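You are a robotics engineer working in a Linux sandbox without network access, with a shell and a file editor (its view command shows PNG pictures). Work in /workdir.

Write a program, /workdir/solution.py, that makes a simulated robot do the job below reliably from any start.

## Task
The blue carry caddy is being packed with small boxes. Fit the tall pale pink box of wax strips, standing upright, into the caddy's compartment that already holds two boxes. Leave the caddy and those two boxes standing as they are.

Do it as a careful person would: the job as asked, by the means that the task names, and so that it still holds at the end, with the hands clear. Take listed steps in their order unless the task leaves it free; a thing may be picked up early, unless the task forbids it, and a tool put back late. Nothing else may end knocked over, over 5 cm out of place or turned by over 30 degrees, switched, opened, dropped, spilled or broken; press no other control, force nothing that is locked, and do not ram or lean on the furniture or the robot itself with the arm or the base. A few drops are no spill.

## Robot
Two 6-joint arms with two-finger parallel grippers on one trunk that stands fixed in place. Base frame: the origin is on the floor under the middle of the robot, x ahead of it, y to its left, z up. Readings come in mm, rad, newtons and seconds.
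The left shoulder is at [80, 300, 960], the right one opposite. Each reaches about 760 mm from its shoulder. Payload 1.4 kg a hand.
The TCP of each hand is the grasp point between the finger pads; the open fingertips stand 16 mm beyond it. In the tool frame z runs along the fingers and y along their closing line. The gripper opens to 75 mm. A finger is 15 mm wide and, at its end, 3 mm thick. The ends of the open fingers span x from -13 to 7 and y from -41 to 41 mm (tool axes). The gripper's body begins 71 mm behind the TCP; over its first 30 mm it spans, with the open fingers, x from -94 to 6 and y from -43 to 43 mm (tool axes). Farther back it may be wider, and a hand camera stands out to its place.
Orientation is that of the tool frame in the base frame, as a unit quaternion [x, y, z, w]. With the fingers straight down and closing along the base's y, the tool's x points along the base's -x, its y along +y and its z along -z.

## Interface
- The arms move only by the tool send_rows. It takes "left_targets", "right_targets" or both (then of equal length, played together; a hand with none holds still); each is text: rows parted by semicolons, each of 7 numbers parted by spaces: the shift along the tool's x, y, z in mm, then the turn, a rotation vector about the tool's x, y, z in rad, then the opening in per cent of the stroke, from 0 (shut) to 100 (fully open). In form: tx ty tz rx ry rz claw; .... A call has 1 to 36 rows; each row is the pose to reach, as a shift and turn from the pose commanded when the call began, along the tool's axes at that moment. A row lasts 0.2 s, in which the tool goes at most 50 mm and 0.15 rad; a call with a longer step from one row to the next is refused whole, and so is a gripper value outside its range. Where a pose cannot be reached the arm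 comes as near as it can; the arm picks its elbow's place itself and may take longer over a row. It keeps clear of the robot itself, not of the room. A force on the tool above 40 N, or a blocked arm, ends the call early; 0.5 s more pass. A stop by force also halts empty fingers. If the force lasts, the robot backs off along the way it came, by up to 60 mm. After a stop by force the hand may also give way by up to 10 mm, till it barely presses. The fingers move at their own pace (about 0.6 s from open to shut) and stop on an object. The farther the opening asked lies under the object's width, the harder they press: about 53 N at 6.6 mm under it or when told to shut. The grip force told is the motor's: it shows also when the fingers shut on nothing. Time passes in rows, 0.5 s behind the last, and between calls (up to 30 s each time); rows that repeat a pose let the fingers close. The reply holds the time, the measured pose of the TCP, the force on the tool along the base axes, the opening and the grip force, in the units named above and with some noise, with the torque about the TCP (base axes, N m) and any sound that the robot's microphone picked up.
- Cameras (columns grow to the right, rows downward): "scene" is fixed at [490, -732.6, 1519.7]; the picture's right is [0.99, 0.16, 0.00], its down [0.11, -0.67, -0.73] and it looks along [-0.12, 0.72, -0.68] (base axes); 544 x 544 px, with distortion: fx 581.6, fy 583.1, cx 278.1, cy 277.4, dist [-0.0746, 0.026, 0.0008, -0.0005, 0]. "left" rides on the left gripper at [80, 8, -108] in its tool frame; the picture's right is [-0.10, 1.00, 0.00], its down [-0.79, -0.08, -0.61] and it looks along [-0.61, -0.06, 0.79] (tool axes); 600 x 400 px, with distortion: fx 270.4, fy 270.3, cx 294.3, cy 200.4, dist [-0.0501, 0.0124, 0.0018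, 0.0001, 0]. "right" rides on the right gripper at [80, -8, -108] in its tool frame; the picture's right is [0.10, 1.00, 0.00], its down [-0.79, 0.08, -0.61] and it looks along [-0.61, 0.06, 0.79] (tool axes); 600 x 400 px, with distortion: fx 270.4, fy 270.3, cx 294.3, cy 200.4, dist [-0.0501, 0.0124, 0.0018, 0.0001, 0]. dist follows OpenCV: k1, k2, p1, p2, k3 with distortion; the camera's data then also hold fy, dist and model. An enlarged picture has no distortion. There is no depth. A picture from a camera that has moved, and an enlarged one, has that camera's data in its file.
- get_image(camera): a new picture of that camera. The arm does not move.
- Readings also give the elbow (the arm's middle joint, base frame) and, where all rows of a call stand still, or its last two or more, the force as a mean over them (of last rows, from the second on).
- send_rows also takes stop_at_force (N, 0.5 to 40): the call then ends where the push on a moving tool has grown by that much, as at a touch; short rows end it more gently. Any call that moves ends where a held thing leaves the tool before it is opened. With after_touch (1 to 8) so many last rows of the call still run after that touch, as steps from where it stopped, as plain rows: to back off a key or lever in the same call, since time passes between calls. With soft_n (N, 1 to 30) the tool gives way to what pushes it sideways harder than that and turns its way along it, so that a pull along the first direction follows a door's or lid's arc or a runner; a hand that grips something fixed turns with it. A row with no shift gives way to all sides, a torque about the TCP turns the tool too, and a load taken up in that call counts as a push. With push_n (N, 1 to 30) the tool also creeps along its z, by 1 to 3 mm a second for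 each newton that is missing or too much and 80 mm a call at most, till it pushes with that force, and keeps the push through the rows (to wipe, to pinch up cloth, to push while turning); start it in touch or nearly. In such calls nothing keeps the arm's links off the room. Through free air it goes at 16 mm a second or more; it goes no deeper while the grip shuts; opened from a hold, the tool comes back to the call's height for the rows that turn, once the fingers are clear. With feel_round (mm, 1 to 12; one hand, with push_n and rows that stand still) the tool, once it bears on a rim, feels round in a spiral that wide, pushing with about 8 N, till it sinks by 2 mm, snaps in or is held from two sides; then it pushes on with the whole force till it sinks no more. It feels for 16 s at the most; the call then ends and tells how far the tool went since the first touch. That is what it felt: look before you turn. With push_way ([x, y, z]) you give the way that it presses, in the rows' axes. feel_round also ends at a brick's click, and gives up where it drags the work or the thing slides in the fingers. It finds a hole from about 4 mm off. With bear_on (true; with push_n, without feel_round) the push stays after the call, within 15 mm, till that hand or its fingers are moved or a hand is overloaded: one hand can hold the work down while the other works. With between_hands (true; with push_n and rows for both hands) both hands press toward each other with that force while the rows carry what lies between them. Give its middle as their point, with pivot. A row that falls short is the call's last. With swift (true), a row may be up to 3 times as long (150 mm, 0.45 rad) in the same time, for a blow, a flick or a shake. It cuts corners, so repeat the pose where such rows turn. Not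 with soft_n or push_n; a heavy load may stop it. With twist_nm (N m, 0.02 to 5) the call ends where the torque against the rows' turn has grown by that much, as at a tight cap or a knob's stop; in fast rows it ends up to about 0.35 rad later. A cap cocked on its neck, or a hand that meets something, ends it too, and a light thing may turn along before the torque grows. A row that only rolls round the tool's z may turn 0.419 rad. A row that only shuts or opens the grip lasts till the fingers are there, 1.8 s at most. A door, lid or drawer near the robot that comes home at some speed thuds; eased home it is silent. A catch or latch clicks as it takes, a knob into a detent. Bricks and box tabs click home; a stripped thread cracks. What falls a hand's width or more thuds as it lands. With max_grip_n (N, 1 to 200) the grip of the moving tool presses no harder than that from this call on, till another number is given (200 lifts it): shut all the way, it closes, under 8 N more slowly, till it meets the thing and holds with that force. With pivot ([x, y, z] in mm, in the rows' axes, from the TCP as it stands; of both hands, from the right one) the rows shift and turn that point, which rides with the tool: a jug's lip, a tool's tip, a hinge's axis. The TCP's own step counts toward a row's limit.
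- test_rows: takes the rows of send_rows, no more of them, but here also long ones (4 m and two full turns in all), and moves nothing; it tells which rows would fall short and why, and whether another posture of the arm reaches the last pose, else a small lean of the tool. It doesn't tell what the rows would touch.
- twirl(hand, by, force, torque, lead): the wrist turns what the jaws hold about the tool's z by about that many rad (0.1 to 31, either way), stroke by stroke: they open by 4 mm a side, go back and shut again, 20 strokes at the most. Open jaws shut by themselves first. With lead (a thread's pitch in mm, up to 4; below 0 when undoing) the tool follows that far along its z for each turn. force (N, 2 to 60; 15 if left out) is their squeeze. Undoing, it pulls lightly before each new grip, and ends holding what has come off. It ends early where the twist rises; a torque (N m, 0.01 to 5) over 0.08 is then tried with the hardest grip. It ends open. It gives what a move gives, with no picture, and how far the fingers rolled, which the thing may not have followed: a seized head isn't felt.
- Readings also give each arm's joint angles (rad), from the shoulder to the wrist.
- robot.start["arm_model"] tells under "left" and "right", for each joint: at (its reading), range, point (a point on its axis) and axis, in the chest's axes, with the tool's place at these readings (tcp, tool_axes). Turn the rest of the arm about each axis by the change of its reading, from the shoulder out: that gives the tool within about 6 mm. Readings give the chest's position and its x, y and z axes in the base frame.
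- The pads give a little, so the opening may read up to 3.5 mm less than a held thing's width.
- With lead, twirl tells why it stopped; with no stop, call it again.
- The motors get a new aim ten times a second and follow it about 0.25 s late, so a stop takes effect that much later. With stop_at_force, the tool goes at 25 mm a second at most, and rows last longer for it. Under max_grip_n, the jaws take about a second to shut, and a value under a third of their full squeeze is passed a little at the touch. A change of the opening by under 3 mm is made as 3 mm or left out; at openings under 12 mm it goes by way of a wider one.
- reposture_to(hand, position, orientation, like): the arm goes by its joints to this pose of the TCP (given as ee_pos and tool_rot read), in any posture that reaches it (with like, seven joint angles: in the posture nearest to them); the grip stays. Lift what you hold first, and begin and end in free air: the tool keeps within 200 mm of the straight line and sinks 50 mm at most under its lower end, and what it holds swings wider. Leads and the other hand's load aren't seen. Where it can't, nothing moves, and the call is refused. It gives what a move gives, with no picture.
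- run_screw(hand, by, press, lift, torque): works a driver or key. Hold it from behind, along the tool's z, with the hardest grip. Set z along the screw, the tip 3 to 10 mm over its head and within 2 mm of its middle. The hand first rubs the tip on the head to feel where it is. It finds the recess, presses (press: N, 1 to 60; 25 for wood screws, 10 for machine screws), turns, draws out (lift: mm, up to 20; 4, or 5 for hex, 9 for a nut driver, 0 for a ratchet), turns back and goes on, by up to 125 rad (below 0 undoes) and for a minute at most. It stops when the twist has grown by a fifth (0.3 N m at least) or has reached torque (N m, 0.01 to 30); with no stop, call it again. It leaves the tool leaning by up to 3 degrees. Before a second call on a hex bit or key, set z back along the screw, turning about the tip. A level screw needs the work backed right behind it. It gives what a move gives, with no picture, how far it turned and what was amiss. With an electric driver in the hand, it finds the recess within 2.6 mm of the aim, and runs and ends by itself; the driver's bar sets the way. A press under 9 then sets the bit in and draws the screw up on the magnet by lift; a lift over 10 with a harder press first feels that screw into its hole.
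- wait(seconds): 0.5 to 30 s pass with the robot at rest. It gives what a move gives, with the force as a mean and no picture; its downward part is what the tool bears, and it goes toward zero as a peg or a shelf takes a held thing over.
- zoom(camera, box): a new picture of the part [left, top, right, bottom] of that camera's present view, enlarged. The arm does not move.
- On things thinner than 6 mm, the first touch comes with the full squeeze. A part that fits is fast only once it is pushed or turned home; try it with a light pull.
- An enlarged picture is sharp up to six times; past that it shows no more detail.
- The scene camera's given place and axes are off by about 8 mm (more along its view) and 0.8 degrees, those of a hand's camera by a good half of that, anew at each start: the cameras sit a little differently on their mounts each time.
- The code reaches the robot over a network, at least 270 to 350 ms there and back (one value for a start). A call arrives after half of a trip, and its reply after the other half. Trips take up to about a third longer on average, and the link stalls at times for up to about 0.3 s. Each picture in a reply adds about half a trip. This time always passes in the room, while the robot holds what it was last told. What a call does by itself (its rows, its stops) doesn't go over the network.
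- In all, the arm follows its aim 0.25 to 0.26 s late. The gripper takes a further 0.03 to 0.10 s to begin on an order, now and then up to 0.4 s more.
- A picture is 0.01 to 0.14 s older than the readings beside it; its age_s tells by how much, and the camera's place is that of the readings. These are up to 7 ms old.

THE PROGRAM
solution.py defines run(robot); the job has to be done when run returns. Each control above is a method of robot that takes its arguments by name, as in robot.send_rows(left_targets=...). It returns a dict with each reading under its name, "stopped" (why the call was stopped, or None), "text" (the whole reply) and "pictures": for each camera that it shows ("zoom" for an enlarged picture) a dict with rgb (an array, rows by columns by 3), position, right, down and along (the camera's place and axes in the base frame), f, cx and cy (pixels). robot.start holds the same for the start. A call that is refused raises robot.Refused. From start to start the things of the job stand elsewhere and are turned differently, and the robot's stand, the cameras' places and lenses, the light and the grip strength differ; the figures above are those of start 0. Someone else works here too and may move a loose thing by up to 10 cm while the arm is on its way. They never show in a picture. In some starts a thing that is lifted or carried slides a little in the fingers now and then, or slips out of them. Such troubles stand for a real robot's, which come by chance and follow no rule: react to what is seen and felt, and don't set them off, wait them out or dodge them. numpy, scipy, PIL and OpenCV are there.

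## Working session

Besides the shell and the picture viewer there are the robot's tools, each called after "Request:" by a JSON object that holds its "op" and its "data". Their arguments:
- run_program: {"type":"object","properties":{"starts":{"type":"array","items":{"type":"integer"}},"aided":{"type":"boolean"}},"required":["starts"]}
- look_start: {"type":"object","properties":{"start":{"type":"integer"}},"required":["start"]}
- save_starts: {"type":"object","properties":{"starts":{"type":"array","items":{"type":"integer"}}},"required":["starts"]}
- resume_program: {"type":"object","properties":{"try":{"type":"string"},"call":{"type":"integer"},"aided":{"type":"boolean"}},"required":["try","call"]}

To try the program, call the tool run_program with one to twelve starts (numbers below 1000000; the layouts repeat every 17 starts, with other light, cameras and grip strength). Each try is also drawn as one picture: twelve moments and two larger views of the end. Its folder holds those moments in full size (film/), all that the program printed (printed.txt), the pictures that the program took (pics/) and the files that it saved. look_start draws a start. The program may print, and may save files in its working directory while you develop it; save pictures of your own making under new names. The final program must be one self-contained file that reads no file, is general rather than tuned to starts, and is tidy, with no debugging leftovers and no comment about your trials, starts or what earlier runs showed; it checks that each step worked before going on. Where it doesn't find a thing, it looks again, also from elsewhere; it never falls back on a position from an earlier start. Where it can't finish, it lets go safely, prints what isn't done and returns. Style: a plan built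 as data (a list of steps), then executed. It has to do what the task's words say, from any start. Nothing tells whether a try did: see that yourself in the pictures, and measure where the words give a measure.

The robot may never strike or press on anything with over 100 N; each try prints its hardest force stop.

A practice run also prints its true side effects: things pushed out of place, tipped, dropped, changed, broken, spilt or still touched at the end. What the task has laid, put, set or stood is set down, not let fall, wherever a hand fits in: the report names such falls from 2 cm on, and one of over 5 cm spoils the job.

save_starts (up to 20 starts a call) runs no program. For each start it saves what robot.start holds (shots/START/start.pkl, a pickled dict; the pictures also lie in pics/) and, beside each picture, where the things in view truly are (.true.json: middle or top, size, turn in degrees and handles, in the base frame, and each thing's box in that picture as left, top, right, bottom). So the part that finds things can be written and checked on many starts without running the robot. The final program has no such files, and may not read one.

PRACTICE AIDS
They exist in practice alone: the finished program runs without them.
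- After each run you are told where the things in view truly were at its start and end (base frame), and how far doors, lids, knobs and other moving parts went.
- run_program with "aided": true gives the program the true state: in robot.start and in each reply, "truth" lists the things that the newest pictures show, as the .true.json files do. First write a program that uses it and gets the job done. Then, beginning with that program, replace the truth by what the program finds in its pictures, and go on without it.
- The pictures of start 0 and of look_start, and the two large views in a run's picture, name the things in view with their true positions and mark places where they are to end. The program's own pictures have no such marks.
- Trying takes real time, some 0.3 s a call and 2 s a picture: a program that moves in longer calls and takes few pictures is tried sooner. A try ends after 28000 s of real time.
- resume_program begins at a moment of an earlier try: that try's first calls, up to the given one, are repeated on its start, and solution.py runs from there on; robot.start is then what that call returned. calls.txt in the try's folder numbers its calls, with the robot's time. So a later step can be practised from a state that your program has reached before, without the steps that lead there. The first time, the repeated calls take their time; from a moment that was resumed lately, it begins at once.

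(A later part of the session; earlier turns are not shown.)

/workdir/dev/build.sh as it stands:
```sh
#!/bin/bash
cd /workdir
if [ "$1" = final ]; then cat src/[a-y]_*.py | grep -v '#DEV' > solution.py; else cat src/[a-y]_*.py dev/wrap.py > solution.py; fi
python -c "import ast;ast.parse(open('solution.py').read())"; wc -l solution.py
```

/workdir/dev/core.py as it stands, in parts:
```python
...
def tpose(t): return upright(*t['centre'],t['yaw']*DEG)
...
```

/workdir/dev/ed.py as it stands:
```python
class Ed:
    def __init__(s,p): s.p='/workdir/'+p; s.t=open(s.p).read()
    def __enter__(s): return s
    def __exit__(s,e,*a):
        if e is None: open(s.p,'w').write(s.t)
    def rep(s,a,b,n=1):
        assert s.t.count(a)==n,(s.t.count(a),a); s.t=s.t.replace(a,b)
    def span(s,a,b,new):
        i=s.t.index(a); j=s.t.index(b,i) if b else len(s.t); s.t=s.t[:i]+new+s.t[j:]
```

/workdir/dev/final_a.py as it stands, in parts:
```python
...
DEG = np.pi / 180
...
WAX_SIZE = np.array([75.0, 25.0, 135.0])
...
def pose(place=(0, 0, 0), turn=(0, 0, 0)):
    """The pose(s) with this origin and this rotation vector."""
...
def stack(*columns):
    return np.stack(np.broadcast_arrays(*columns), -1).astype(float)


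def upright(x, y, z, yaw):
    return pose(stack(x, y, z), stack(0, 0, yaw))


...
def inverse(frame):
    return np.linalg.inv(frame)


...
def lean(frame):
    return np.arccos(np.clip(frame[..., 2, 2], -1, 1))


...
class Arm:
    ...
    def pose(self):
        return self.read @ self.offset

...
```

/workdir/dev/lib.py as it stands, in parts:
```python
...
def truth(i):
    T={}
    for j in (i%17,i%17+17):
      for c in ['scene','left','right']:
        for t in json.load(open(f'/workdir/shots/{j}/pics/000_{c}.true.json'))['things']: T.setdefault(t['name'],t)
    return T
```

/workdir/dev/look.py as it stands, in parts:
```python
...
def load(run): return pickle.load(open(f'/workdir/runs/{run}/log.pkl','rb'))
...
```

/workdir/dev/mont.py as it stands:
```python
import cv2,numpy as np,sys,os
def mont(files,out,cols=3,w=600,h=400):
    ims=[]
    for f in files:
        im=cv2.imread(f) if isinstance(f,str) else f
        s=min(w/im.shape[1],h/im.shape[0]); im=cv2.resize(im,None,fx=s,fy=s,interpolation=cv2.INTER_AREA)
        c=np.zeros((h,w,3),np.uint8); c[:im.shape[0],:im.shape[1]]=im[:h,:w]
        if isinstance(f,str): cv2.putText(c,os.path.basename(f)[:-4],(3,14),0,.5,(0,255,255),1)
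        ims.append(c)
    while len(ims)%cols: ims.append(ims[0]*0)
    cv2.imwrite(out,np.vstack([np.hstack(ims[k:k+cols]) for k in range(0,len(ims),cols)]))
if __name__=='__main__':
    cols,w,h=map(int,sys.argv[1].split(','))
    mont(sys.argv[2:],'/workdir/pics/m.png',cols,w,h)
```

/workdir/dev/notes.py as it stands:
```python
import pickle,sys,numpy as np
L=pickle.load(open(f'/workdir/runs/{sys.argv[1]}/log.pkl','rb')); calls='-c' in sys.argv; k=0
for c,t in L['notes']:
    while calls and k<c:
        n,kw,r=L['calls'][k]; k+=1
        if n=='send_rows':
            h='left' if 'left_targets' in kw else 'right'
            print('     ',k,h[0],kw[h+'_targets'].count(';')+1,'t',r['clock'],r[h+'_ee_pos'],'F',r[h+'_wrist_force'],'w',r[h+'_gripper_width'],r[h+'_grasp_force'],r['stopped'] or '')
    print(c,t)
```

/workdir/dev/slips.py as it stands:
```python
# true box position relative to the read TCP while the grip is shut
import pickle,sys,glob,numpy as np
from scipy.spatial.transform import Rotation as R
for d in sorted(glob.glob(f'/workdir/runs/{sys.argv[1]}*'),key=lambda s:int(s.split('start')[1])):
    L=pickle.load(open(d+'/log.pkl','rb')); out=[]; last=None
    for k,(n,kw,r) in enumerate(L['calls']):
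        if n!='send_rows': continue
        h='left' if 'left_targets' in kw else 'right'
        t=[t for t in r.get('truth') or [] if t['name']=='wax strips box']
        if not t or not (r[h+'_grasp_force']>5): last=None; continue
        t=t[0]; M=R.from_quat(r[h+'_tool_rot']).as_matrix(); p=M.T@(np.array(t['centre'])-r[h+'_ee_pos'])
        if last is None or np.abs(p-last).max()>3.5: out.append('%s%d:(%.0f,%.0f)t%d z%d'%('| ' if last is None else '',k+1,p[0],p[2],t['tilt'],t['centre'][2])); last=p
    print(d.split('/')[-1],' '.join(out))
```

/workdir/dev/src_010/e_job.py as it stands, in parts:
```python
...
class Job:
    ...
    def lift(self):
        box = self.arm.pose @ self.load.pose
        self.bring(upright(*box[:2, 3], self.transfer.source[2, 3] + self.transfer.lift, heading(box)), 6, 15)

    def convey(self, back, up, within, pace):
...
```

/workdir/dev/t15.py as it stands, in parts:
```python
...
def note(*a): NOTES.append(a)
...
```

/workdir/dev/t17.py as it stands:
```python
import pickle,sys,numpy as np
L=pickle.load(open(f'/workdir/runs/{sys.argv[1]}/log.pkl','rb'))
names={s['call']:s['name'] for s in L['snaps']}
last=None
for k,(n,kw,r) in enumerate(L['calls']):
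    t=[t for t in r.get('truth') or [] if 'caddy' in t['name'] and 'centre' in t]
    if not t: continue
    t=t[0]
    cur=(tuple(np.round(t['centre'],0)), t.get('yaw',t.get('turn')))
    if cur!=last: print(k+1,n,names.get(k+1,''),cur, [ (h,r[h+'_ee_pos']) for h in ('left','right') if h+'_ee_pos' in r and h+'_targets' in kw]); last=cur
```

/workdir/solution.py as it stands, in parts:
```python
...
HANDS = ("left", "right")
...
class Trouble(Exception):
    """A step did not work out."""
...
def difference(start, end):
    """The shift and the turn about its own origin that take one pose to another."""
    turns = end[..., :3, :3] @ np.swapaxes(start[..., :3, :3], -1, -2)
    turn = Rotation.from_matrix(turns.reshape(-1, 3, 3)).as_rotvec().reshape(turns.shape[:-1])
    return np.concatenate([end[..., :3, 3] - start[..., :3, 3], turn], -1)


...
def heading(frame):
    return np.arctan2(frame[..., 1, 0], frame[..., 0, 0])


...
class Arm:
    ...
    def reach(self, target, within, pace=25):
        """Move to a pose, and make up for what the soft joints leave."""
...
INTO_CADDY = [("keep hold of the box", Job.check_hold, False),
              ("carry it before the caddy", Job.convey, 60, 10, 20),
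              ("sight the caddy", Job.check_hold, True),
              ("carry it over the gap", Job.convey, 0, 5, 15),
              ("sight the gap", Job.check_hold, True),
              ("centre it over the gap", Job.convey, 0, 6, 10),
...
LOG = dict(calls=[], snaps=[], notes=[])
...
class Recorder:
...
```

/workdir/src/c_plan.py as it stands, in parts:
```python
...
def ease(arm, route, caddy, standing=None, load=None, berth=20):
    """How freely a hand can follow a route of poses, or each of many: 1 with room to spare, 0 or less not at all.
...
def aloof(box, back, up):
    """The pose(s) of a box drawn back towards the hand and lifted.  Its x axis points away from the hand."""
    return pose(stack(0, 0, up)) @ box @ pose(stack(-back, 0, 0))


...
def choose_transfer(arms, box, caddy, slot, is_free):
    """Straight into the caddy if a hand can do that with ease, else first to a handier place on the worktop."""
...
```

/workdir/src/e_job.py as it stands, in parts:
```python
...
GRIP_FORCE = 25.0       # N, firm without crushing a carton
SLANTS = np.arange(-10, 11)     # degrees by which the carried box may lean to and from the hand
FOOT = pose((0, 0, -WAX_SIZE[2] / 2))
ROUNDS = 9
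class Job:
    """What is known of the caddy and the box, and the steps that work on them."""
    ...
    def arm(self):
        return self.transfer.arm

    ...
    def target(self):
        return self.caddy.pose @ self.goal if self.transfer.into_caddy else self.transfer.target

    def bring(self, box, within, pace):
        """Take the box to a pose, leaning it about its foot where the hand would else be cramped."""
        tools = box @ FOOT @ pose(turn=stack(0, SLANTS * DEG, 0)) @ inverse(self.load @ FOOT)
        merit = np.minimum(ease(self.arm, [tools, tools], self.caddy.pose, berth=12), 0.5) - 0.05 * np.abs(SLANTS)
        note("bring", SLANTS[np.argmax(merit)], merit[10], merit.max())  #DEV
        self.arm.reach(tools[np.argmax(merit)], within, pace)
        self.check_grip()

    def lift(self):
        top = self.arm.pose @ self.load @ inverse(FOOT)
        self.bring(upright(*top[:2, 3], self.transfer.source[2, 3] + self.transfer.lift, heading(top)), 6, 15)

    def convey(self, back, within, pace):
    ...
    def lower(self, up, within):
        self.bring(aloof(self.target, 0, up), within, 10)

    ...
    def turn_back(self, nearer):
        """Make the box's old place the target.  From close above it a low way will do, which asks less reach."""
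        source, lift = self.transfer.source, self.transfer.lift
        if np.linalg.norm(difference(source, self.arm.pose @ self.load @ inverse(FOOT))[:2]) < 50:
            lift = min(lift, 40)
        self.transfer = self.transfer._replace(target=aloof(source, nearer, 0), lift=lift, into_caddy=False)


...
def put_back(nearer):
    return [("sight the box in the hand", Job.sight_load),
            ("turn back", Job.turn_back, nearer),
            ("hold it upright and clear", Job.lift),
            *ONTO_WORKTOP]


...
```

Request:
{"op": "run_program", "data": {"starts": [103,105,63], "aided": true}}

```text
start 103: the program ran to its end; ended at 106 s after 57 calls; force stops 0; side effects: none; picture: runs/019_start103/film.png
truly, at the start (base frame, mm): wax strips box middle [418.0, 120.0, 917.0], turned 69.0 degrees; caddy top [534.0, -120.0, 854.0], turned -90.0 degrees; tumble dryer start button middle [262.0, -315.0, 760.0], slid to -0.0 (shut 0.0, open 2.0); tumble dryer power button middle [262.0, -210.0, 760.0], slid to -0.0 (shut 0.0, open 2.0); spray bottle middle [470.0, 450.0, 985.0], turned -90.0 degrees; cotton buds box middle [534.0, -230.0, 896.0], turned -90.0 degrees; tumble dryer program dial middle [254.0, -55.0, 776.0], turned to 0.0 degrees (shut 0.0, open 315.0); contact lenses box middle [646.0, 160.0, 875.0], turned -90.0 degrees; cotton buds box middle [534.0, -10.0, 896.0], turned -90.0 degrees; carry caddy middle [593.0, -120.0, 955.0], turned -90.0 degrees; squeegee middle [550.0, 700.0, 862.0], turned -90.0 degrees
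truly, at the end (base frame, mm): wax strips box middle [541.0, -115.0, 921.0], turned 20.0 degrees; caddy top [535.0, -120.0, 854.0], turned -90.0 degrees; spray bottle trigger middle [470.0, 487.0, 1075.0], turned to -0.0 degrees (shut 0.0, open 20.0); spray bottle middle [470.0, 450.0, 985.0], turned -90.0 degrees; washing machine start button middle [282.0, 325.0, 760.0], slid to -0.0 (shut 0.0, open 2.0); washing machine power button middle [282.0, 430.0, 760.0], slid to -0.0 (shut 0.0, open 2.0); cotton buds box middle [535.0, -230.0, 896.0], turned -90.0 degrees; tumble dryer power button middle [262.0, -210.0, 760.0], slid to -0.0 (shut 0.0, open 2.0); tumble dryer start button middle [262.0, -315.0, 760.0], slid to -0.0 (shut 0.0, open 2.0); tumble dryer program dial middle [254.0, -55.0, 776.0], turned to 0.0 degrees (shut 0.0, open 315.0); washing machine program dial middle [274.0, 585.0, 776.0], turned to 0.0 degrees (shut 0.0, open 315.0); carry caddy middle [593.0, -120.0, 955.0], turned -90.0 degrees; cotton buds box middle [535.0, -10.0, 896.0], turned -90.0 degrees; tumble dryer water tank middle [336.0, 128.0, 768.0], slid to 0.0 (shut 0.0, open 200.0)
truly, parts that move: tumble dryer start button slides from 0 (shut) to 2 (open) mm: -0 at the start, -0 to -0 on the way, -0 at the end; tumble dryer power button slides from 0 (shut) to 2 (open) mm: -0 at the start, -0 to -0 on the way, -0 at the end; tumble dryer program dial turns from 0 (shut) to 315 (open) degrees: 0 at the start, 0 to 0 on the way, 0 at the end; tumble dryer water tank slides from 0 (shut) to 200 (open) mm: 0 at the start, 0 to 0 on the way, 0 at the end; spray bottle trigger turns from 0 (shut) to 20 (open) degrees: -0 at the start, -0 to -0 on the way, -0 at the end; washing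 machine power button slides from 0 (shut) to 2 (open) mm: -0 at the start, -0 to -0 on the way, -0 at the end; washing machine program dial turns from 0 (shut) to 315 (open) degrees: 0 at the start, 0 to 0 on the way, 0 at the end; washing machine start button slides from 0 (shut) to 2 (open) mm: -0 at the start, -0 to -0 on the way, -0 at the end
Done: the box of wax strips stands between the two boxes in the caddy.

start 105: the program ran to its end; ended at 164 s after 87 calls; force stops 0; side effects: none; picture: runs/019_start105/film.png
truly, at the start (base frame, mm): wax strips box middle [368.0, 223.0, 917.0], turned -19.0 degrees; caddy top [574.0, -120.0, 854.0], turned -90.0 degrees; spray bottle middle [470.0, 450.0, 985.0], turned -90.0 degrees; cotton buds box middle [574.0, -230.0, 896.0], turned -90.0 degrees; tumble dryer power button middle [262.0, -210.0, 760.0], slid to -0.0 (shut 0.0, open 2.0); tumble dryer water tank middle [336.0, 128.0, 768.0], slid to 0.0 (shut 0.0, open 200.0); spray bottle trigger middle [470.0, 487.0, 1075.0], turned to -0.0 degrees (shut 0.0, open 20.0); carry caddy middle [633.0, -120.0, 955.0], turned -90.0 degrees; tumble dryer program dial middle [254.0, -55.0, 776.0], turned to 0.0 degrees (shut 0.0, open 315.0); contact lenses box middle [686.0, 160.0, 875.0], turned -90.0 degrees; washing machine program dial middle [274.0, 585.0, 776.0], turned to 0.0 degrees (shut 0.0, open 315.0); cotton buds box middle [574.0, -10.0, 896.0], turned -90.0 degrees; squeegee middle [550.0, 700.0, 862.0], turned -90.0 degrees; tumble dryer cord middle [830.0, -187.0, 878.0]
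truly, at the end (base frame, mm): wax strips box middle [574.0, -119.0, 921.0], turned 30.0 degrees; spray bottle trigger middle [470.0, 487.0, 1075.0], turned to -0.0 degrees (shut 0.0, open 20.0); spray bottle middle [470.0, 450.0, 985.0], turned -90.0 degrees; washing machine power button middle [282.0, 430.0, 760.0], slid to -0.0 (shut 0.0, open 2.0); washing machine start button middle [282.0, 325.0, 760.0], slid to -0.0 (shut 0.0, open 2.0); tumble dryer power button middle [262.0, -210.0, 760.0], slid to -0.0 (shut 0.0, open 2.0); tumble dryer start button middle [262.0, -315.0, 760.0], slid to -0.0 (shut 0.0, open 2.0); cotton buds box middle [575.0, -230.0, 896.0], turned -90.0 degrees; tumble dryer program dial middle [254.0, -55.0, 776.0], turned to 0.0 degrees (shut 0.0, open 315.0); washing machine program dial middle [274.0, 585.0, 776.0], turned to 0.0 degrees (shut 0.0, open 315.0); tumble dryer water tank middle [336.0, 128.0, 768.0], slid to 0.0 (shut 0.0, open 200.0); carry caddy middle [633.0, -120.0, 955.0], turned -90.0 degrees; cotton buds box middle [575.0, -10.0, 896.0], turned -90.0 degrees
truly, parts that move: tumble dryer power button slides from 0 (shut) to 2 (open) mm: -0 at the start, -0 to -0 on the way, -0 at the end; tumble dryer water tank slides from 0 (shut) to 200 (open) mm: 0 at the start, 0 to 0 on the way, 0 at the end; spray bottle trigger turns from 0 (shut) to 20 (open) degrees: -0 at the start, -0 to -0 on the way, -0 at the end; tumble dryer program dial turns from 0 (shut) to 315 (open) degrees: 0 at the start, 0 to 0 on the way, 0 at the end; washing machine program dial turns from 0 (shut) to 315 (open) degrees: 0 at the start, 0 to 0 on the way, 0 at the end; tumble dryer start button slides from 0 (shut) to 2 (open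) mm: -0 at the start, -0 to -0 on the way, -0 at the end; washing machine start button slides from 0 (shut) to 2 (open) mm: -0 at the start, -0 to -0 on the way, -0 at the end; washing machine power button slides from 0 (shut) to 2 (open) mm: -0 at the start, -0 to -0 on the way, -0 at the end
Done: the box of wax strips stands between the two boxes in the caddy.

start 63: the program ran to its end; ended at 100 s after 52 calls; force stops 0; side effects: none; picture: runs/019_start63/film.png
truly, at the start (base frame, mm): wax strips box middle [406.0, 157.0, 917.0], turned -44.0 degrees; caddy top [555.0, -70.0, 854.0], turned -90.0 degrees; tumble dryer start button middle [362.0, -265.0, 760.0], slid to -0.0 (shut 0.0, open 2.0); washing machine start button middle [382.0, 375.0, 760.0], slid to -0.0 (shut 0.0, open 2.0); tumble dryer water tank middle [436.0, 178.0, 768.0], slid to 0.0 (shut 0.0, open 200.0); tumble dryer power button middle [362.0, -160.0, 760.0], slid to -0.0 (shut 0.0, open 2.0); cotton buds box middle [555.0, -180.0, 896.0], turned -90.0 degrees; washing machine power button middle [382.0, 480.0, 760.0], slid to -0.0 (shut 0.0, open 2.0); spray bottle middle [570.0, 500.0, 985.0], turned -90.0 degrees; contact lenses box middle [667.0, 210.0, 875.0], turned -90.0 degrees; cotton buds box middle [555.0, 40.0, 896.0], turned -90.0 degrees; carry caddy middle [614.0, -70.0, 955.0], turned -90.0 degrees; tumble dryer program dial middle [354.0, -5.0, 776.0], turned to 0.0 degrees (shut 0.0, open 315.0); spray bottle trigger middle [570.0, 537.0, 1075.0], turned to -0.0 degrees (shut 0.0, open 20.0); washing machine program dial middle [374.0, 635.0, 776.0], turned to 0.0 degrees (shut 0.0, open 315.0)
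truly, at the end (base frame, mm): wax strips box middle [560.0, -74.0, 921.0], turned -29.0 degrees; caddy top [556.0, -70.0, 854.0], turned -90.0 degrees; tumble dryer start button middle [362.0, -265.0, 760.0], slid to -0.0 (shut 0.0, open 2.0); spray bottle trigger middle [570.0, 537.0, 1075.0], turned to -0.0 degrees (shut 0.0, open 20.0); cotton buds box middle [556.0, -180.0, 896.0], turned -90.0 degrees; tumble dryer power button middle [362.0, -160.0, 760.0], slid to -0.0 (shut 0.0, open 2.0); washing machine start button middle [382.0, 375.0, 760.0], slid to -0.0 (shut 0.0, open 2.0); spray bottle middle [570.0, 500.0, 985.0], turned -90.0 degrees; washing machine power button middle [382.0, 480.0, 760.0], slid to -0.0 (shut 0.0, open 2.0); tumble dryer program dial middle [354.0, -5.0, 776.0], turned to 0.0 degrees (shut 0.0, open 315.0); carry caddy middle [614.0, -70.0, 955.0], turned -90.0 degrees; tumble dryer water tank middle [436.0, 178.0, 768.0], slid to 0.0 (shut 0.0, open 200.0); washing machine program dial middle [374.0, 635.0, 776.0], turned to 0.0 degrees (shut 0.0, open 315.0); cotton buds box middle [556.0, 40.0, 896.0], turned -90.0 degrees
truly, parts that move: tumble dryer start button slides from 0 (shut) to 2 (open) mm: -0 at the start, -0 to -0 on the way, -0 at the end; washing machine start button slides from 0 (shut) to 2 (open) mm: -0 at the start, -0 to -0 on the way, -0 at the end; tumble dryer water tank slides from 0 (shut) to 200 (open) mm: 0 at the start, 0 to 0 on the way, 0 at the end; tumble dryer power button slides from 0 (shut) to 2 (open) mm: -0 at the start, -0 to -0 on the way, -0 at the end; washing machine power button slides from 0 (shut) to 2 (open) mm: -0 at the start, -0 to -0 on the way, -0 at the end; tumble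 dryer program dial turns from 0 (shut) to 315 (open) degrees: 0 at the start, 0 to 0 on the way, 0 at the end; spray bottle trigger turns from 0 (shut) to 20 (open) degrees: -0 at the start, -0 to -0 on the way, -0 at the end; washing machine program dial turns from 0 (shut) to 315 (open) degrees: 0 at the start, 0 to 0 on the way, 0 at the end
Done: the box of wax strips stands between the two boxes in the caddy.
```

```bash
cd /workdir/dev; cat > replay.py <<'E'


_call = Recorder.__getattr__
def _replayed(self, name):
    def call(**kw):
        k = len(LOG['calls'])
        if k < REPLAY_N:
            n, okw, r = OLD['calls'][k]
            assert n == name, (k, n, name)
            LOG['calls'].append((n, okw, r)); return r
        return _call(self, name)(**kw)
    return call
Recorder.__getattr__ = _replayed
_rinit = Recorder.__init__
def _start(self, robot):
    global OLD, REPLAY_N
    for name, n in REPLAYS:
        OLD = pickle.load(open(f'/workdir/runs/{name}/log.pkl', 'rb')); REPLAY_N = n
        r = OLD['calls'][n - 1][2]
        if all(np.abs(np.subtract(r[h + '_ee_pos'], robot.start[h + '_ee_pos'])).max() < 4 for h in HANDS): break
    else: raise RuntimeError('no replay fits')
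    _rinit(self, robot); self.start = LOG['start'] = OLD['start']
Recorder.__init__ = _start
REPLAYS = [('017_start24', 27), ('016_start46', 29), ('014_start63', 29)]
E
./build.sh; cat replay.py >> ../solution.py
```

```text
1120 solution.py
```

Request:
{"op": "resume_program", "data": {"try": "017_start24", "call": 27, "aided": true}}

```text
start 24: the program ran to its end; ended at 164 s after 59 calls; force stops 0; side effects: none; picture: runs/020_start24/film.png
truly, at the start (base frame, mm): wax strips box middle [508.0, 28.0, 917.0], turned 34.0 degrees; washing machine start button middle [332.0, 275.0, 760.0], slid to -0.0 (shut 0.0, open 2.0); tumble dryer power button middle [312.0, -260.0, 760.0], slid to -0.0 (shut 0.0, open 2.0); washing machine power button middle [332.0, 380.0, 760.0], slid to -0.0 (shut 0.0, open 2.0); spray bottle middle [520.0, 400.0, 985.0], turned -90.0 degrees; tumble dryer program dial middle [304.0, -105.0, 776.0], turned to 0.0 degrees (shut 0.0, open 315.0); tumble dryer water tank middle [386.0, 78.0, 768.0], slid to 0.0 (shut 0.0, open 200.0); cotton buds box middle [651.0, -280.0, 896.0], turned -90.0 degrees; washing machine program dial middle [324.0, 535.0, 776.0], turned to 0.0 degrees (shut 0.0, open 315.0); carry caddy middle [710.0, -170.0, 955.0], turned -90.0 degrees; cotton buds box middle [651.0, -60.0, 896.0], turned -90.0 degrees; contact lenses box middle [763.0, 110.0, 875.0], turned -90.0 degrees; squeegee middle [600.0, 650.0, 862.0], turned -90.0 degrees
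truly, at the end (base frame, mm): wax strips box middle [658.0, -168.0, 921.0], turned -1.0 degrees; spray bottle trigger middle [520.0, 437.0, 1075.0], turned to -0.0 degrees (shut 0.0, open 20.0); spray bottle middle [520.0, 400.0, 985.0], turned -90.0 degrees; washing machine power button middle [332.0, 380.0, 760.0], slid to -0.0 (shut 0.0, open 2.0); tumble dryer power button middle [312.0, -260.0, 760.0], slid to -0.0 (shut 0.0, open 2.0); tumble dryer program dial middle [304.0, -105.0, 776.0], turned to 0.0 degrees (shut 0.0, open 315.0); washing machine start button middle [332.0, 275.0, 760.0], slid to -0.0 (shut 0.0, open 2.0); washing machine program dial middle [324.0, 535.0, 776.0], turned to 0.0 degrees (shut 0.0, open 315.0); tumble dryer start button middle [312.0, -365.0, 760.0], slid to -0.0 (shut 0.0, open 2.0); cotton buds box middle [652.0, -280.0, 896.0], turned -90.0 degrees
truly, parts that move: washing machine start button slides from 0 (shut) to 2 (open) mm: -0 at the start, -0 to -0 on the way, -0 at the end; tumble dryer power button slides from 0 (shut) to 2 (open) mm: -0 at the start, -0 to -0 on the way, -0 at the end; washing machine power button slides from 0 (shut) to 2 (open) mm: -0 at the start, -0 to -0 on the way, -0 at the end; tumble dryer program dial turns from 0 (shut) to 315 (open) degrees: 0 at the start, 0 to 0 on the way, 0 at the end; tumble dryer water tank slides from 0 (shut) to 200 (open) mm: 0 at the start, 0 to 0 on the way, 0 at the end; washing machine program dial turns from 0 (shut) to 315 (open) degrees: 0 at the start, 0 to 0 on the way, 0 at the end; spray bottle trigger turns from 0 (shut) to 20 (open) degrees: -0 at the start, -0 to -0 on the way, -0 at the end; tumble dryer start button slides from 0 (shut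) to 2 (open) mm: -0 at the start, -0 to -0 on the way, -0 at the end
Could not keep hold of the box: the box has slid too far in the fingers.
Done: the box of wax strips stands between the two boxes in the caddy.
```

```bash
cd /workdir/dev; ./build.sh; cat t4.py | head -40
```

```text
1120 solution.py
from core import *
import time
arms=[types.SimpleNamespace(hand=h,offset=np.eye(4)) for h in HANDS]; slot=pose((0,-59,71.5))
d=lambda b:'%.2f %s'%(b.ease,b.arm and (b.arm.hand[0],round(heading(b.source)/DEG),round(180-lean(b.grip)/DEG),int(b.stand_off[1]),round(67.5-b.grip[2,3]),round(heading(b.target)/DEG),'in' if b.into_caddy else (b.target-b.source)[:2,3].round().tolist()))
for i in range(17):
    T=truth(i); box=tpose(T['wax strips box']); caddy=upright(*T['carry caddy']['centre'][:2],850,-np.pi/2); t0=time.time()
    b=choose_transfer(arms,box,caddy,slot,lambda p:True)
    print(i,box[:2,3],caddy[:2,3],d(b),'' if b.into_caddy or not b.arm else d(choose_transfer(arms,b.target,caddy,slot,lambda p:True)),'%.1fs'%(time.time()-t0))
```

```bash
cd /workdir/dev; cat > t20.py <<'E'
from core import *
arms=[types.SimpleNamespace(hand=h,offset=np.eye(4)) for h in HANDS]; slot=pose((0,-59,71.5))
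def best(arm,box,load,caddy):
    tools = box @ FOOT @ pose(turn=stack(0, SLANTS * DEG, 0)) @ inverse(load @ FOOT)
    e=ease(arm,[tools,tools],caddy,berth=12); m=np.minimum(e,.5)-.05*np.abs(SLANTS); k=np.argmax(m)
    return '%5.2f/%3d'%(e[k],SLANTS[k])
for i in range(17):
    T=truth(i); box=tpose(T['wax strips box']); caddy=upright(*T['carry caddy']['centre'][:2],850,-np.pi/2)
    b=choose_transfer(arms,box,caddy,slot,lambda p:True)
    if not b.into_caddy: b=choose_transfer(arms,b.target,caddy,slot,lambda p:True)
    out=[]
    for swing in (-18,-30):
        load=pose(turn=(0,swing*DEG,0))@inverse(b.grip)@pose((0,0,-28))
        out.append(' '.join(best(b.arm,aloof(b.source,0,h),load,caddy) for h in (151,40,14,0)))
    print('%2d'%i,b.arm.hand[0],round(180-lean(b.grip)/DEG),' | '.join(out))
E
python t20.py
```

```text
 0 r 55 -3.39/  0  1.00/  0  1.00/  0  1.00/  0 | -4.38/ -6  0.53/ -3  0.86/  0  0.99/  0
 1 r 50 -2.99/  0  0.92/ -3  0.67/  0  1.00/  0 | -2.99/  0  0.12/-10  0.50/ -8  0.63/ -7
 2 r 45 -2.99/  0  0.78/  0  1.00/  0  1.00/  0 | -2.99/ -2  0.68/ -8  0.90/ -6  0.60/ -4
 3 r 60 -2.99/  0  0.71/ -4  0.75/ -2  0.76/ -1 | -2.99/  0 -2.99/  0  0.68/-10  0.71/ -9
 4 l 60  1.00/  0  1.00/  0  1.00/  0  1.00/  0 |  0.81/  0  1.00/  0  1.00/  0  1.00/  0
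 5 r 65 -2.99/  0  0.93/ -5  0.94/ -3  0.45/ -1 | -2.99/  0 -2.99/  0  0.38/-10  0.94/-10
 6 r 55 -2.99/  0  0.71/  0  1.00/  0  1.00/  0 | -2.99/  0  0.48/ -8  0.77/ -6  0.87/ -5
 7 r 65  0.67/ -5  1.00/  0  1.00/  0  1.00/  0 | -2.99/  0  0.72/ -2  0.83/  0  1.00/  0
 8 r 45 -2.99/  0  0.90/ -1  1.00/  0  1.00/  0 | -2.99/  0  0.85/ -9  0.54/ -6  0.68/ -5
 9 l 55  0.53/ -1  1.00/  0  1.00/  0  1.00/  0 |  0.12/-10  1.00/  0  1.00/  0  1.00/  0
10 l 50 -0.80/ -4  1.00/  0  1.00/  0  1.00/  0 | -1.54/-10  1.00/  0  1.00/  0  1.00/  0
11 l 55  0.53/ -8  1.00/  0  1.00/  0  1.00/  0 | -1.53/-10  1.00/  0  1.00/  0  1.00/  0
12 l 65  1.00/  0  1.00/  0  1.00/  0  1.00/  0 |  0.95/  0  1.00/  0  1.00/  0  1.00/  0
13 r 65 -2.99/  0  0.83/ -4  0.83/ -2  0.83/ -1 | -2.99/  0 -2.99/  0  0.83/-10  0.83/ -9
14 l 50  0.89/  0  0.90/  0  0.90/  0  0.90/  0 |  0.56/ -8  0.92/  0  0.92/  0  0.92/  0
15 r 55 -2.99/  0  0.74/ -3  0.88/ -1  0.93/  0 | -2.99/  0 -0.87/-10  0.78/ -9  0.86/ -8
16 l 55  1.00/  0  1.00/  0  1.00/  0  1.00/  0 |  0.45/ -4  1.00/  0  1.00/  0  1.00/  0
```

```bash
cd /workdir/dev; python - <<'E'
from ed import Ed
with Ed('src/e_job.py') as e:
    e.rep('''SLANTS = np.arange(-10, 11)     # degrees by which the carried box may lean to and from the hand
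''','')
    e.rep('''    def bring(self, box, within, pace):
        """Take the box to a pose, leaning it about its foot where the hand would else be cramped."""
        tools = box @ FOOT @ pose(turn=stack(0, SLANTS * DEG, 0)) @ inverse(self.load @ FOOT)
        merit = np.minimum(ease(self.arm, [tools, tools], self.caddy.pose, berth=12), 0.5) - 0.05 * np.abs(SLANTS)
        note("bring", SLANTS[np.argmax(merit)], merit[10], merit.max())  #DEV
''','''    def bring(self, box, within, pace, slant=30):
        """Take the box to a pose.  Where the hand would be cramped, lean it on its foot by up to slant degrees."""
        slants = np.arange(-slant, slant + 1)
        leaning = pose(stack(0, 0, WAX_SIZE[0] / 2 * np.abs(np.sin(slants * DEG))), stack(0, slants * DEG, 0))
        tools = box @ FOOT @ leaning @ inverse(self.load @ FOOT)
        merit = np.minimum(ease(self.arm, [tools, tools], self.caddy.pose, berth=12), 0.5) - 0.05 * np.abs(slants)
        note("bring", slants[np.argmax(merit)], merit[slant], merit.max())  #DEV
''')
    e.rep('self.bring(aloof(self.target, 0, up), within, 10)','self.bring(aloof(self.target, 0, up), within, 10, slant=10)')
    e.rep('lift = min(lift, 40)','lift = 20')
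E
./build.sh; cat > t20.py <<'E'
from core import *
arms=[types.SimpleNamespace(hand=h,offset=np.eye(4)) for h in HANDS]; slot=pose((0,-59,71.5))
def best(arm,box,load,caddy,slant):
    slants=np.arange(-slant,slant+1)
    tools = box @ FOOT @ pose(stack(0,0,37.5*np.abs(np.sin(slants*DEG))),stack(0, slants * DEG, 0)) @ inverse(load @ FOOT)
    e=ease(arm,[tools,tools],caddy,berth=12); m=np.minimum(e,.5)-.05*np.abs(slants); k=np.argmax(m)
    return '%4.1f/%3d'%(e[k],slants[k])
print('over gap, before caddy, over source, low(20), lower(14)')
for i in range(17):
    T=truth(i); box=tpose(T['wax strips box']); caddy=upright(*T['carry caddy']['centre'][:2],850,-np.pi/2)
    b=choose_transfer(arms,box,caddy,slot,lambda p:True)
    if not b.into_caddy: b=choose_transfer(arms,b.target,caddy,slot,lambda p:True)
    out=[]
    for swing,slide in ((0,0),(-15,28),(-30,28)):
        load=pose(turn=(0,swing*DEG,0))@inverse(b.grip)@pose((0,0,-slide))
        out.append(' '.join(best(b.arm,p,load,caddy,s) for p,s in ((aloof(b.target,0,151),30),(aloof(b.target,60,151),30),(aloof(b.source,0,151),30),(aloof(b.source,0,20),30),(aloof(b.source,0,14),10))[:5 if slide else 3]))
    print('%2d'%i,b.arm.hand[0],' | '.join(out))
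E
python t20.py
```

```text
1121 solution.py
over gap, before caddy, over source, low(20), lower(14)
 0 r  1.0/  0  1.0/  0  1.0/  0 |  0.7/ -2  1.0/  0  0.5/-27  1.0/  0  1.0/  0 |  0.8/-14  0.6/ -8 -4.7/  0  0.7/  0  0.9/  0
 1 r  1.0/  0  1.0/  0  1.0/  0 |  0.8/ -7  0.9/  0  0.9/-14  1.0/  0  1.0/  0 |  0.7/-18  0.6/-12  0.8/-25  0.9/-10  0.8/ -9
 2 r  1.0/  0  1.0/  0  1.0/  0 |  0.6/ -5  0.6/ -1  0.7/-12  1.0/  0  1.0/  0 |  0.6/-18  0.6/-15  0.5/-23  0.9/ -7  0.8/ -6
 3 r  1.0/  0  1.0/  0  1.0/  0 |  0.7/ -7  0.8/  0  0.9/-14  0.5/  0  0.8/  0 |  0.9/-19  0.8/-12  0.9/-25  0.7/-11  0.3/-10
 4 l  1.0/  0  1.0/  0  1.0/  0 |  0.5/-13  0.8/ -6  1.0/  0  1.0/  0  1.0/  0 |  0.6/-24  0.6/-17  0.8/  0  1.0/  0  1.0/  0
 5 r  1.0/  0  1.0/  0  0.9/  0 |  0.5/ -9  0.8/  0  0.8/-14  0.8/ -1  0.5/  0 |  0.5/-18  0.6/-11  0.9/-25  0.9/-12 -0.3/-10
 6 r  1.0/  0  1.0/  0  1.0/  0 |  0.8/ -9  0.5/ -1  0.9/-12  1.0/  0  1.0/  0 |  0.6/-20  0.6/-13  0.7/-23  0.8/ -7  0.6/ -6
 7 r  0.8/  0  1.0/  0  1.0/  0 |  0.7/-11  0.9/ -4  0.6/ -3  1.0/  0  1.0/  0 |  0.7/-22  0.7/-15  0.9/-15  0.5/  0  0.8/  0
 8 r  1.0/  0  1.0/  0  1.0/  0 |  0.6/ -2  0.8/  0  0.8/-12  1.0/  0  1.0/  0 |  0.5/-15  0.5/-12  0.7/-23  0.6/ -7  0.9/ -7
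 9 l  1.0/  0  1.0/  0  1.0/  0 |  0.6/-13  0.7/ -6  0.8/  0  1.0/  0  1.0/  0 |  0.9/-25  0.8/-18  0.5/-16  1.0/  0  1.0/  0
10 l  1.0/  0  1.0/  0  0.9/  0 |  0.7/-10  0.8/ -3 -0.7/  0  0.7/  0  0.7/  0 |  0.9/-22  0.7/-15 -2.0/-10  1.0/  0  1.0/  0
11 l  0.9/  0  1.0/  0  1.0/  0 |  0.6/-15  0.8/ -9  0.5/ -5  1.0/  0  1.0/  0 |  0.9/-27  0.8/-21  0.5/-26  1.0/  0  1.0/  0
12 l  1.0/  0  1.0/  0  1.0/  0 |  0.7/-12  0.5/ -4  1.0/  0  1.0/  0  1.0/  0 |  0.8/-23  0.8/-16  1.0/  0  1.0/  0  1.0/  0
13 r  1.0/  0  1.0/  0  1.0/  0 |  1.0/  0  1.0/  0  0.8/-13  0.6/  0  0.8/  0 |  0.7/ -7  0.7/  0  0.9/-24  0.8/-11  0.5/-10
14 l  1.0/  0  1.0/  0  1.0/  0 |  0.5/-10  0.7/ -4  1.0/  0  0.8/  0  0.8/  0 |  0.7/-22  0.6/-17  0.5/ -9  0.9/  0  0.9/  0
15 r  1.0/  0  1.0/  0  1.0/  0 |  0.8/-10  0.9/ -3  0.7/-14  1.0/  0  1.0/  0 |  0.6/-21  0.5/-14  0.5/-25  0.7/-10  0.5/ -9
16 l  1.0/  0  1.0/  0  1.0/  0 |  0.9/-14  0.6/ -7  1.0/  0  1.0/  0  1.0/  0 |  0.6/-25  0.5/-19  0.6/ -5  1.0/  0  1.0/  0
```

```bash
cd /workdir/dev; python - <<'E'
from ed import Ed
with Ed('src/e_job.py') as e:
    e.rep('''        top = self.arm.pose @ self.load @ inverse(FOOT)
        self.bring(upright(*top[:2, 3], self.transfer.source[2, 3] + self.transfer.lift, heading(top)), 6, 15)
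''','''        box = self.arm.pose @ self.load
        self.bring(upright(*box[:2, 3], self.transfer.source[2, 3] + self.transfer.lift, heading(box)), 6, 15)
''')
    e.rep('''        """Make the box's old place the target.  From close above it a low way will do, which asks less reach."""
        source, lift = self.transfer.source, self.transfer.lift
        if np.linalg.norm(difference(source, self.arm.pose @ self.load @ inverse(FOOT))[:2]) < 50:
            lift = 20
        self.transfer = self.transfer._replace(target=aloof(source, nearer, 0), lift=lift, into_caddy=False)
''','''        """Make the box's old place the target.  From close above that a low way will do, which asks less reach."""
        self.transfer = self.transfer._replace(target=aloof(self.transfer.source, nearer, 0), into_caddy=False)
        if np.linalg.norm(difference(self.transfer.source, self.arm.pose @ self.load)[:2]) < 60:
            self.transfer = self.transfer._replace(lift=20)
        else:
            self.lift()
''')
    e.rep('''            ("hold it upright and clear", Job.lift),
''','')
E
./build.sh; cat replay.py >> ../solution.py
```

```text
1121 solution.py
```

Request:
{"op": "resume_program", "data": {"try": "016_start46", "call": 29, "aided": true}}

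```text
start 46: the program ran to its end; ended at 170 s after 63 calls; force stops 0; side effects: none; picture: runs/021_start46/film.png
truly, at the start (base frame, mm): wax strips box middle [406.0, 157.0, 917.0], turned -44.0 degrees; caddy top [555.0, -70.0, 854.0], turned -90.0 degrees; tumble dryer start button middle [362.0, -265.0, 760.0], slid to -0.0 (shut 0.0, open 2.0); washing machine start button middle [382.0, 375.0, 760.0], slid to -0.0 (shut 0.0, open 2.0); tumble dryer water tank middle [436.0, 178.0, 768.0], slid to 0.0 (shut 0.0, open 200.0); tumble dryer power button middle [362.0, -160.0, 760.0], slid to -0.0 (shut 0.0, open 2.0); cotton buds box middle [555.0, -180.0, 896.0], turned -90.0 degrees; washing machine power button middle [382.0, 480.0, 760.0], slid to -0.0 (shut 0.0, open 2.0); spray bottle middle [570.0, 500.0, 985.0], turned -90.0 degrees; contact lenses box middle [667.0, 210.0, 875.0], turned -90.0 degrees; cotton buds box middle [555.0, 40.0, 896.0], turned -90.0 degrees; carry caddy middle [614.0, -70.0, 955.0], turned -90.0 degrees; tumble dryer program dial middle [354.0, -5.0, 776.0], turned to 0.0 degrees (shut 0.0, open 315.0); washing machine program dial middle [374.0, 635.0, 776.0], turned to 0.0 degrees (shut 0.0, open 315.0)
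truly, at the end (base frame, mm): wax strips box middle [561.0, -73.0, 921.0], turned -29.0 degrees; caddy top [556.0, -70.0, 854.0], turned -90.0 degrees; spray bottle trigger middle [570.0, 537.0, 1075.0], turned to -0.0 degrees (shut 0.0, open 20.0); cotton buds box middle [556.0, -180.0, 896.0], turned -90.0 degrees; tumble dryer power button middle [362.0, -160.0, 760.0], slid to -0.0 (shut 0.0, open 2.0); washing machine start button middle [382.0, 375.0, 760.0], slid to -0.0 (shut 0.0, open 2.0); spray bottle middle [570.0, 500.0, 985.0], turned -90.0 degrees; washing machine power button middle [382.0, 480.0, 760.0], slid to -0.0 (shut 0.0, open 2.0); tumble dryer program dial middle [354.0, -5.0, 776.0], turned to 0.0 degrees (shut 0.0, open 315.0); tumble dryer water tank middle [436.0, 178.0, 768.0], slid to 0.0 (shut 0.0, open 200.0); carry caddy middle [614.0, -70.0, 955.0], turned -90.0 degrees; washing machine program dial middle [374.0, 635.0, 776.0], turned to 0.0 degrees (shut 0.0, open 315.0); cotton buds box middle [556.0, 40.0, 896.0], turned -90.0 degrees
truly, parts that move: tumble dryer start button slides from 0 (shut) to 2 (open) mm: -0 at the start, -0 to -0 on the way, -0 at the end; washing machine start button slides from 0 (shut) to 2 (open) mm: -0 at the start, -0 to -0 on the way, -0 at the end; tumble dryer water tank slides from 0 (shut) to 200 (open) mm: 0 at the start, 0 to 0 on the way, 0 at the end; tumble dryer power button slides from 0 (shut) to 2 (open) mm: -0 at the start, -0 to -0 on the way, -0 at the end; washing machine power button slides from 0 (shut) to 2 (open) mm: -0 at the start, -0 to -0 on the way, -0 at the end; tumble dryer program dial turns from 0 (shut) to 315 (open) degrees: 0 at the start, 0 to 0 on the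 way, 0 at the end; washing machine program dial turns from 0 (shut) to 315 (open) degrees: 0 at the start, 0 to 0 on the way, 0 at the end; spray bottle trigger turns from 0 (shut) to 20 (open) degrees: -0 at the start, -0 to -0 on the way, -0 at the end
Could not keep hold of the box: the box has slid too far in the fingers.
Done: the box of wax strips stands between the two boxes in the caddy.
```

```bash
cd /workdir/dev; cat > inject.py <<'E'


def _once(action):
    state = [True]
    def step(job, *a):
        action(job, *a)
        if state[0]:
            state[0] = False; raise Trouble('injected')
    return step
for _k, _s in enumerate(INTO_CADDY):
    if _s[0] in ('sight the gap', 'sight it in the gap'): INTO_CADDY[_k] = (_s[0], _once(_s[1]), *_s[2:])
E
./build.sh; cat inject.py >> ../solution.py
```

```text
1121 solution.py
```

Request:
{"op": "run_program", "data": {"starts": [103,105], "aided": true}}

```text
start 103: the program ran to its end; ended at 258 s after 146 calls; force stops 0; side effects: none; picture: runs/022_start103/film.png
truly, at the start (base frame, mm): wax strips box middle [418.0, 120.0, 917.0], turned 69.0 degrees; caddy top [534.0, -120.0, 854.0], turned -90.0 degrees; tumble dryer start button middle [262.0, -315.0, 760.0], slid to -0.0 (shut 0.0, open 2.0); tumble dryer power button middle [262.0, -210.0, 760.0], slid to -0.0 (shut 0.0, open 2.0); spray bottle middle [470.0, 450.0, 985.0], turned -90.0 degrees; cotton buds box middle [534.0, -230.0, 896.0], turned -90.0 degrees; tumble dryer program dial middle [254.0, -55.0, 776.0], turned to 0.0 degrees (shut 0.0, open 315.0); contact lenses box middle [646.0, 160.0, 875.0], turned -90.0 degrees; cotton buds box middle [534.0, -10.0, 896.0], turned -90.0 degrees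; carry caddy middle [593.0, -120.0, 955.0], turned -90.0 degrees; squeegee middle [550.0, 700.0, 862.0], turned -90.0 degrees
truly, at the end (base frame, mm): wax strips box middle [546.0, -115.0, 921.0], turned 11.0 degrees; caddy top [535.0, -120.0, 854.0], turned -90.0 degrees; spray bottle trigger middle [470.0, 487.0, 1075.0], turned to -0.0 degrees (shut 0.0, open 20.0); spray bottle middle [470.0, 450.0, 985.0], turned -90.0 degrees; cotton buds box middle [535.0, -230.0, 896.0], turned -90.0 degrees; tumble dryer power button middle [262.0, -210.0, 760.0], slid to -0.0 (shut 0.0, open 2.0); washing machine power button middle [282.0, 430.0, 760.0], slid to -0.0 (shut 0.0, open 2.0); tumble dryer start button middle [262.0, -315.0, 760.0], slid to -0.0 (shut 0.0, open 2.0); tumble dryer program dial middle [254.0, -55.0, 776.0], turned to 0.0 degrees (shut 0.0, open 315.0); washing machine program dial middle [274.0, 585.0, 776.0], turned to 0.0 degrees (shut 0.0, open 315.0); carry caddy middle [593.0, -120.0, 955.0], turned -90.0 degrees; cotton buds box middle [535.0, -10.0, 896.0], turned -90.0 degrees; tumble dryer water tank middle [336.0, 128.0, 768.0], slid to 0.0 (shut 0.0, open 200.0)
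truly, parts that move: tumble dryer start button slides from 0 (shut) to 2 (open) mm: -0 at the start, -0 to -0 on the way, -0 at the end; tumble dryer power button slides from 0 (shut) to 2 (open) mm: -0 at the start, -0 to -0 on the way, -0 at the end; tumble dryer program dial turns from 0 (shut) to 315 (open) degrees: 0 at the start, 0 to 0 on the way, 0 at the end; tumble dryer water tank slides from 0 (shut) to 200 (open) mm: 0 at the start, 0 to 0 on the way, 0 at the end; spray bottle trigger turns from 0 (shut) to 20 (open) degrees: -0 at the start, -0 to -0 on the way, -0 at the end; washing machine start button slides from 0 (shut) to 2 (open) mm: -0 at the start, -0 to -0 on the way, -0 at the end; washing machine power button slides from 0 (shut) to 2 (open) mm: -0 at the start, -0 to -0 on the way, -0 at the end; washing machine program dial turns from 0 (shut) to 315 (open) degrees: 0 at the start, 0 to 0 on the way, 0 at the end
Could not sight the gap: injected.
Could not sight it in the gap: injected.
Done: the box of wax strips stands between the two boxes in the caddy.

start 105: the program ran to its end; ended at 399 s after 216 calls; force stops 0; side effects: none; picture: runs/022_start105/film.png
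truly, at the start (base frame, mm): wax strips box middle [368.0, 223.0, 917.0], turned -19.0 degrees; caddy top [574.0, -120.0, 854.0], turned -90.0 degrees; spray bottle middle [470.0, 450.0, 985.0], turned -90.0 degrees; cotton buds box middle [574.0, -230.0, 896.0], turned -90.0 degrees; tumble dryer power button middle [262.0, -210.0, 760.0], slid to -0.0 (shut 0.0, open 2.0); tumble dryer water tank middle [336.0, 128.0, 768.0], slid to 0.0 (shut 0.0, open 200.0); spray bottle trigger middle [470.0, 487.0, 1075.0], turned to -0.0 degrees (shut 0.0, open 20.0); carry caddy middle [633.0, -120.0, 955.0], turned -90.0 degrees; tumble dryer program dial middle [254.0, -55.0, 776.0], turned to 0.0 degrees (shut 0.0, open 315.0); contact lenses box middle [686.0, 160.0, 875.0], turned -90.0 degrees; washing machine program dial middle [274.0, 585.0, 776.0], turned to 0.0 degrees (shut 0.0, open 315.0); cotton buds box middle [574.0, -10.0, 896.0], turned -90.0 degrees; squeegee middle [550.0, 700.0, 862.0], turned -90.0 degrees; tumble dryer cord middle [830.0, -187.0, 878.0]
truly, at the end (base frame, mm): wax strips box middle [579.0, -116.0, 921.0], turned -1.0 degrees; spray bottle trigger middle [470.0, 487.0, 1075.0], turned to -0.0 degrees (shut 0.0, open 20.0); spray bottle middle [470.0, 450.0, 985.0], turned -90.0 degrees; tumble dryer power button middle [262.0, -210.0, 760.0], slid to -0.0 (shut 0.0, open 2.0); washing machine power button middle [282.0, 430.0, 760.0], slid to -0.0 (shut 0.0, open 2.0); washing machine start button middle [282.0, 325.0, 760.0], slid to -0.0 (shut 0.0, open 2.0); tumble dryer start button middle [262.0, -315.0, 760.0], slid to -0.0 (shut 0.0, open 2.0); cotton buds box middle [575.0, -230.0, 896.0], turned -90.0 degrees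; tumble dryer program dial middle [254.0, -55.0, 776.0], turned to 0.0 degrees (shut 0.0, open 315.0); washing machine program dial middle [274.0, 585.0, 776.0], turned to 0.0 degrees (shut 0.0, open 315.0); carry caddy middle [633.0, -120.0, 955.0], turned -90.0 degrees; cotton buds box middle [575.0, -10.0, 896.0], turned -90.0 degrees; tumble dryer water tank middle [336.0, 128.0, 768.0], slid to 0.0 (shut 0.0, open 200.0)
truly, parts that move: tumble dryer power button slides from 0 (shut) to 2 (open) mm: -0 at the start, -0 to -0 on the way, -0 at the end; tumble dryer water tank slides from 0 (shut) to 200 (open) mm: 0 at the start, 0 to 0 on the way, 0 at the end; spray bottle trigger turns from 0 (shut) to 20 (open) degrees: -0 at the start, -0 to -0 on the way, -0 at the end; tumble dryer program dial turns from 0 (shut) to 315 (open) degrees: 0 at the start, 0 to 0 on the way, 0 at the end; washing machine program dial turns from 0 (shut) to 315 (open) degrees: 0 at the start, 0 to 0 on the way, 0 at the end; tumble dryer start button slides from 0 (shut) to 2 (open) mm: -0 at the start, -0 to -0 on the way, -0 at the end; washing machine start button slides from 0 (shut) to 2 (open) mm: -0 at the start, -0 to -0 on the way, -0 at the end; washing machine power button slides from 0 (shut) to 2 (open) mm: -0 at the start, -0 to -0 on the way, -0 at the end
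Could not sight the gap: injected.
Could not sight it in the gap: injected.
Could not keep hold of the box: the box has slid too far in the fingers.
Done: the box of wax strips stands between the two boxes in the caddy.
```

```bash
cd /workdir/dev; python slips.py 022 | cut -c1-600; python notes.py 022_start105 | grep -E 'plan|down \[|bring -?[1-9]|keep hold' | cut -c1-90; python t17.py 022_start105 | cut -c1-120; python t17.py 022_start103 | cut -c1-120
```

```text
022_start103 | 24:(27,23)t1 z918 30:(25,24)t1 z1069 40:(27,24)t1 z1066 | 68:(29,34)t0 z918 71:(39,41)t1 z1057 74:(35,40)t2 z1068 89:(44,44)t2 z1058 | 120:(25,36)t0 z918 126:(21,32)t3 z1075
022_start105 | 26:(11,26)t0 z918 32:(5,26)t2 z956 | 60:(42,13)t1 z918 66:(42,16)t1 z1059 77:(45,18)t4 z1064 | 104:(40,14)t0 z918 107:(43,18)t4 z1061 110:(44,20)t0 z1055 116:(49,26)t2 z969 124:(54,30)t11 z1069 | 153:(31,14)t0 z918 156:(43,29)t15 z1057 | 190:(46,10)t0 z918 196:(43,10)t3 z1063 203:(47,13)t0 z975
13 plan 0.79 False left 50.00 42.00
38 down [ 3.9 -1.5 -6.4 -0.3 -1.1 -0.1]
48 plan 0.78 True right 60.00 35.00
62 bring -4 -2.99 0.30
65 -- keep hold of the box cpu 22.9
76 bring -5 -2.99 0.25
82 down [ 1.6  8.3  4.3  1.5 -1.2  0.4]
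92 plan 0.69 True right 60.00 35.00
106 bring -4 -2.99 0.30
109 -- keep hold of the box cpu 35.1
120 bring -2 -2.99 0.40
123 bring -11 -2.99 -0.05
129 down [ 3.1  7.3  8.9  1.3 -0.9  0.3]
139 plan 0.66 True right 60.00 35.00
155 bring -3 -2.99 0.35
158 -- keep hold of the box cpu 47.6
162 bring -3 -2.99 0.35
165 bring -3 -2.99 0.35
168 down [-0.5 -1.9  3.4  2.1 -2.4 -0.2]
178 plan 0.62 True right 65.00 31.00
195 -- keep hold of the box cpu 57.5
209 down [ 7.   1.1 -1.   0.9 -2.4 -0.2]
1 send_rows  ((np.float64(633.0), np.float64(-120.0), np.float64(955.0)), -90.0) [('left', [267.2, 232.2, 1087.6])]
1 send_rows  ((np.float64(593.0), np.float64(-120.0), np.float64(955.0)), -90.0) [('left', [268.5, 232.9, 1088.4])]
```

```bash
cd /workdir; cp -r src dev/src_022; dev/build.sh final; awk 'length>120{print FILENAME": "FNR": "length}' solution.py; grep -n -E '#DEV|note\(|snap\(|truth|pickle|inject|REPLAY|SLANTS' solution.py; python -c "import solution"; rm -rf __pycache__; md5sum solution.py; cp solution.py dev/final_b.py
```

```text
1071 solution.py
2937c61b48ff8d5ee2640509b1ecab94  solution.py
```

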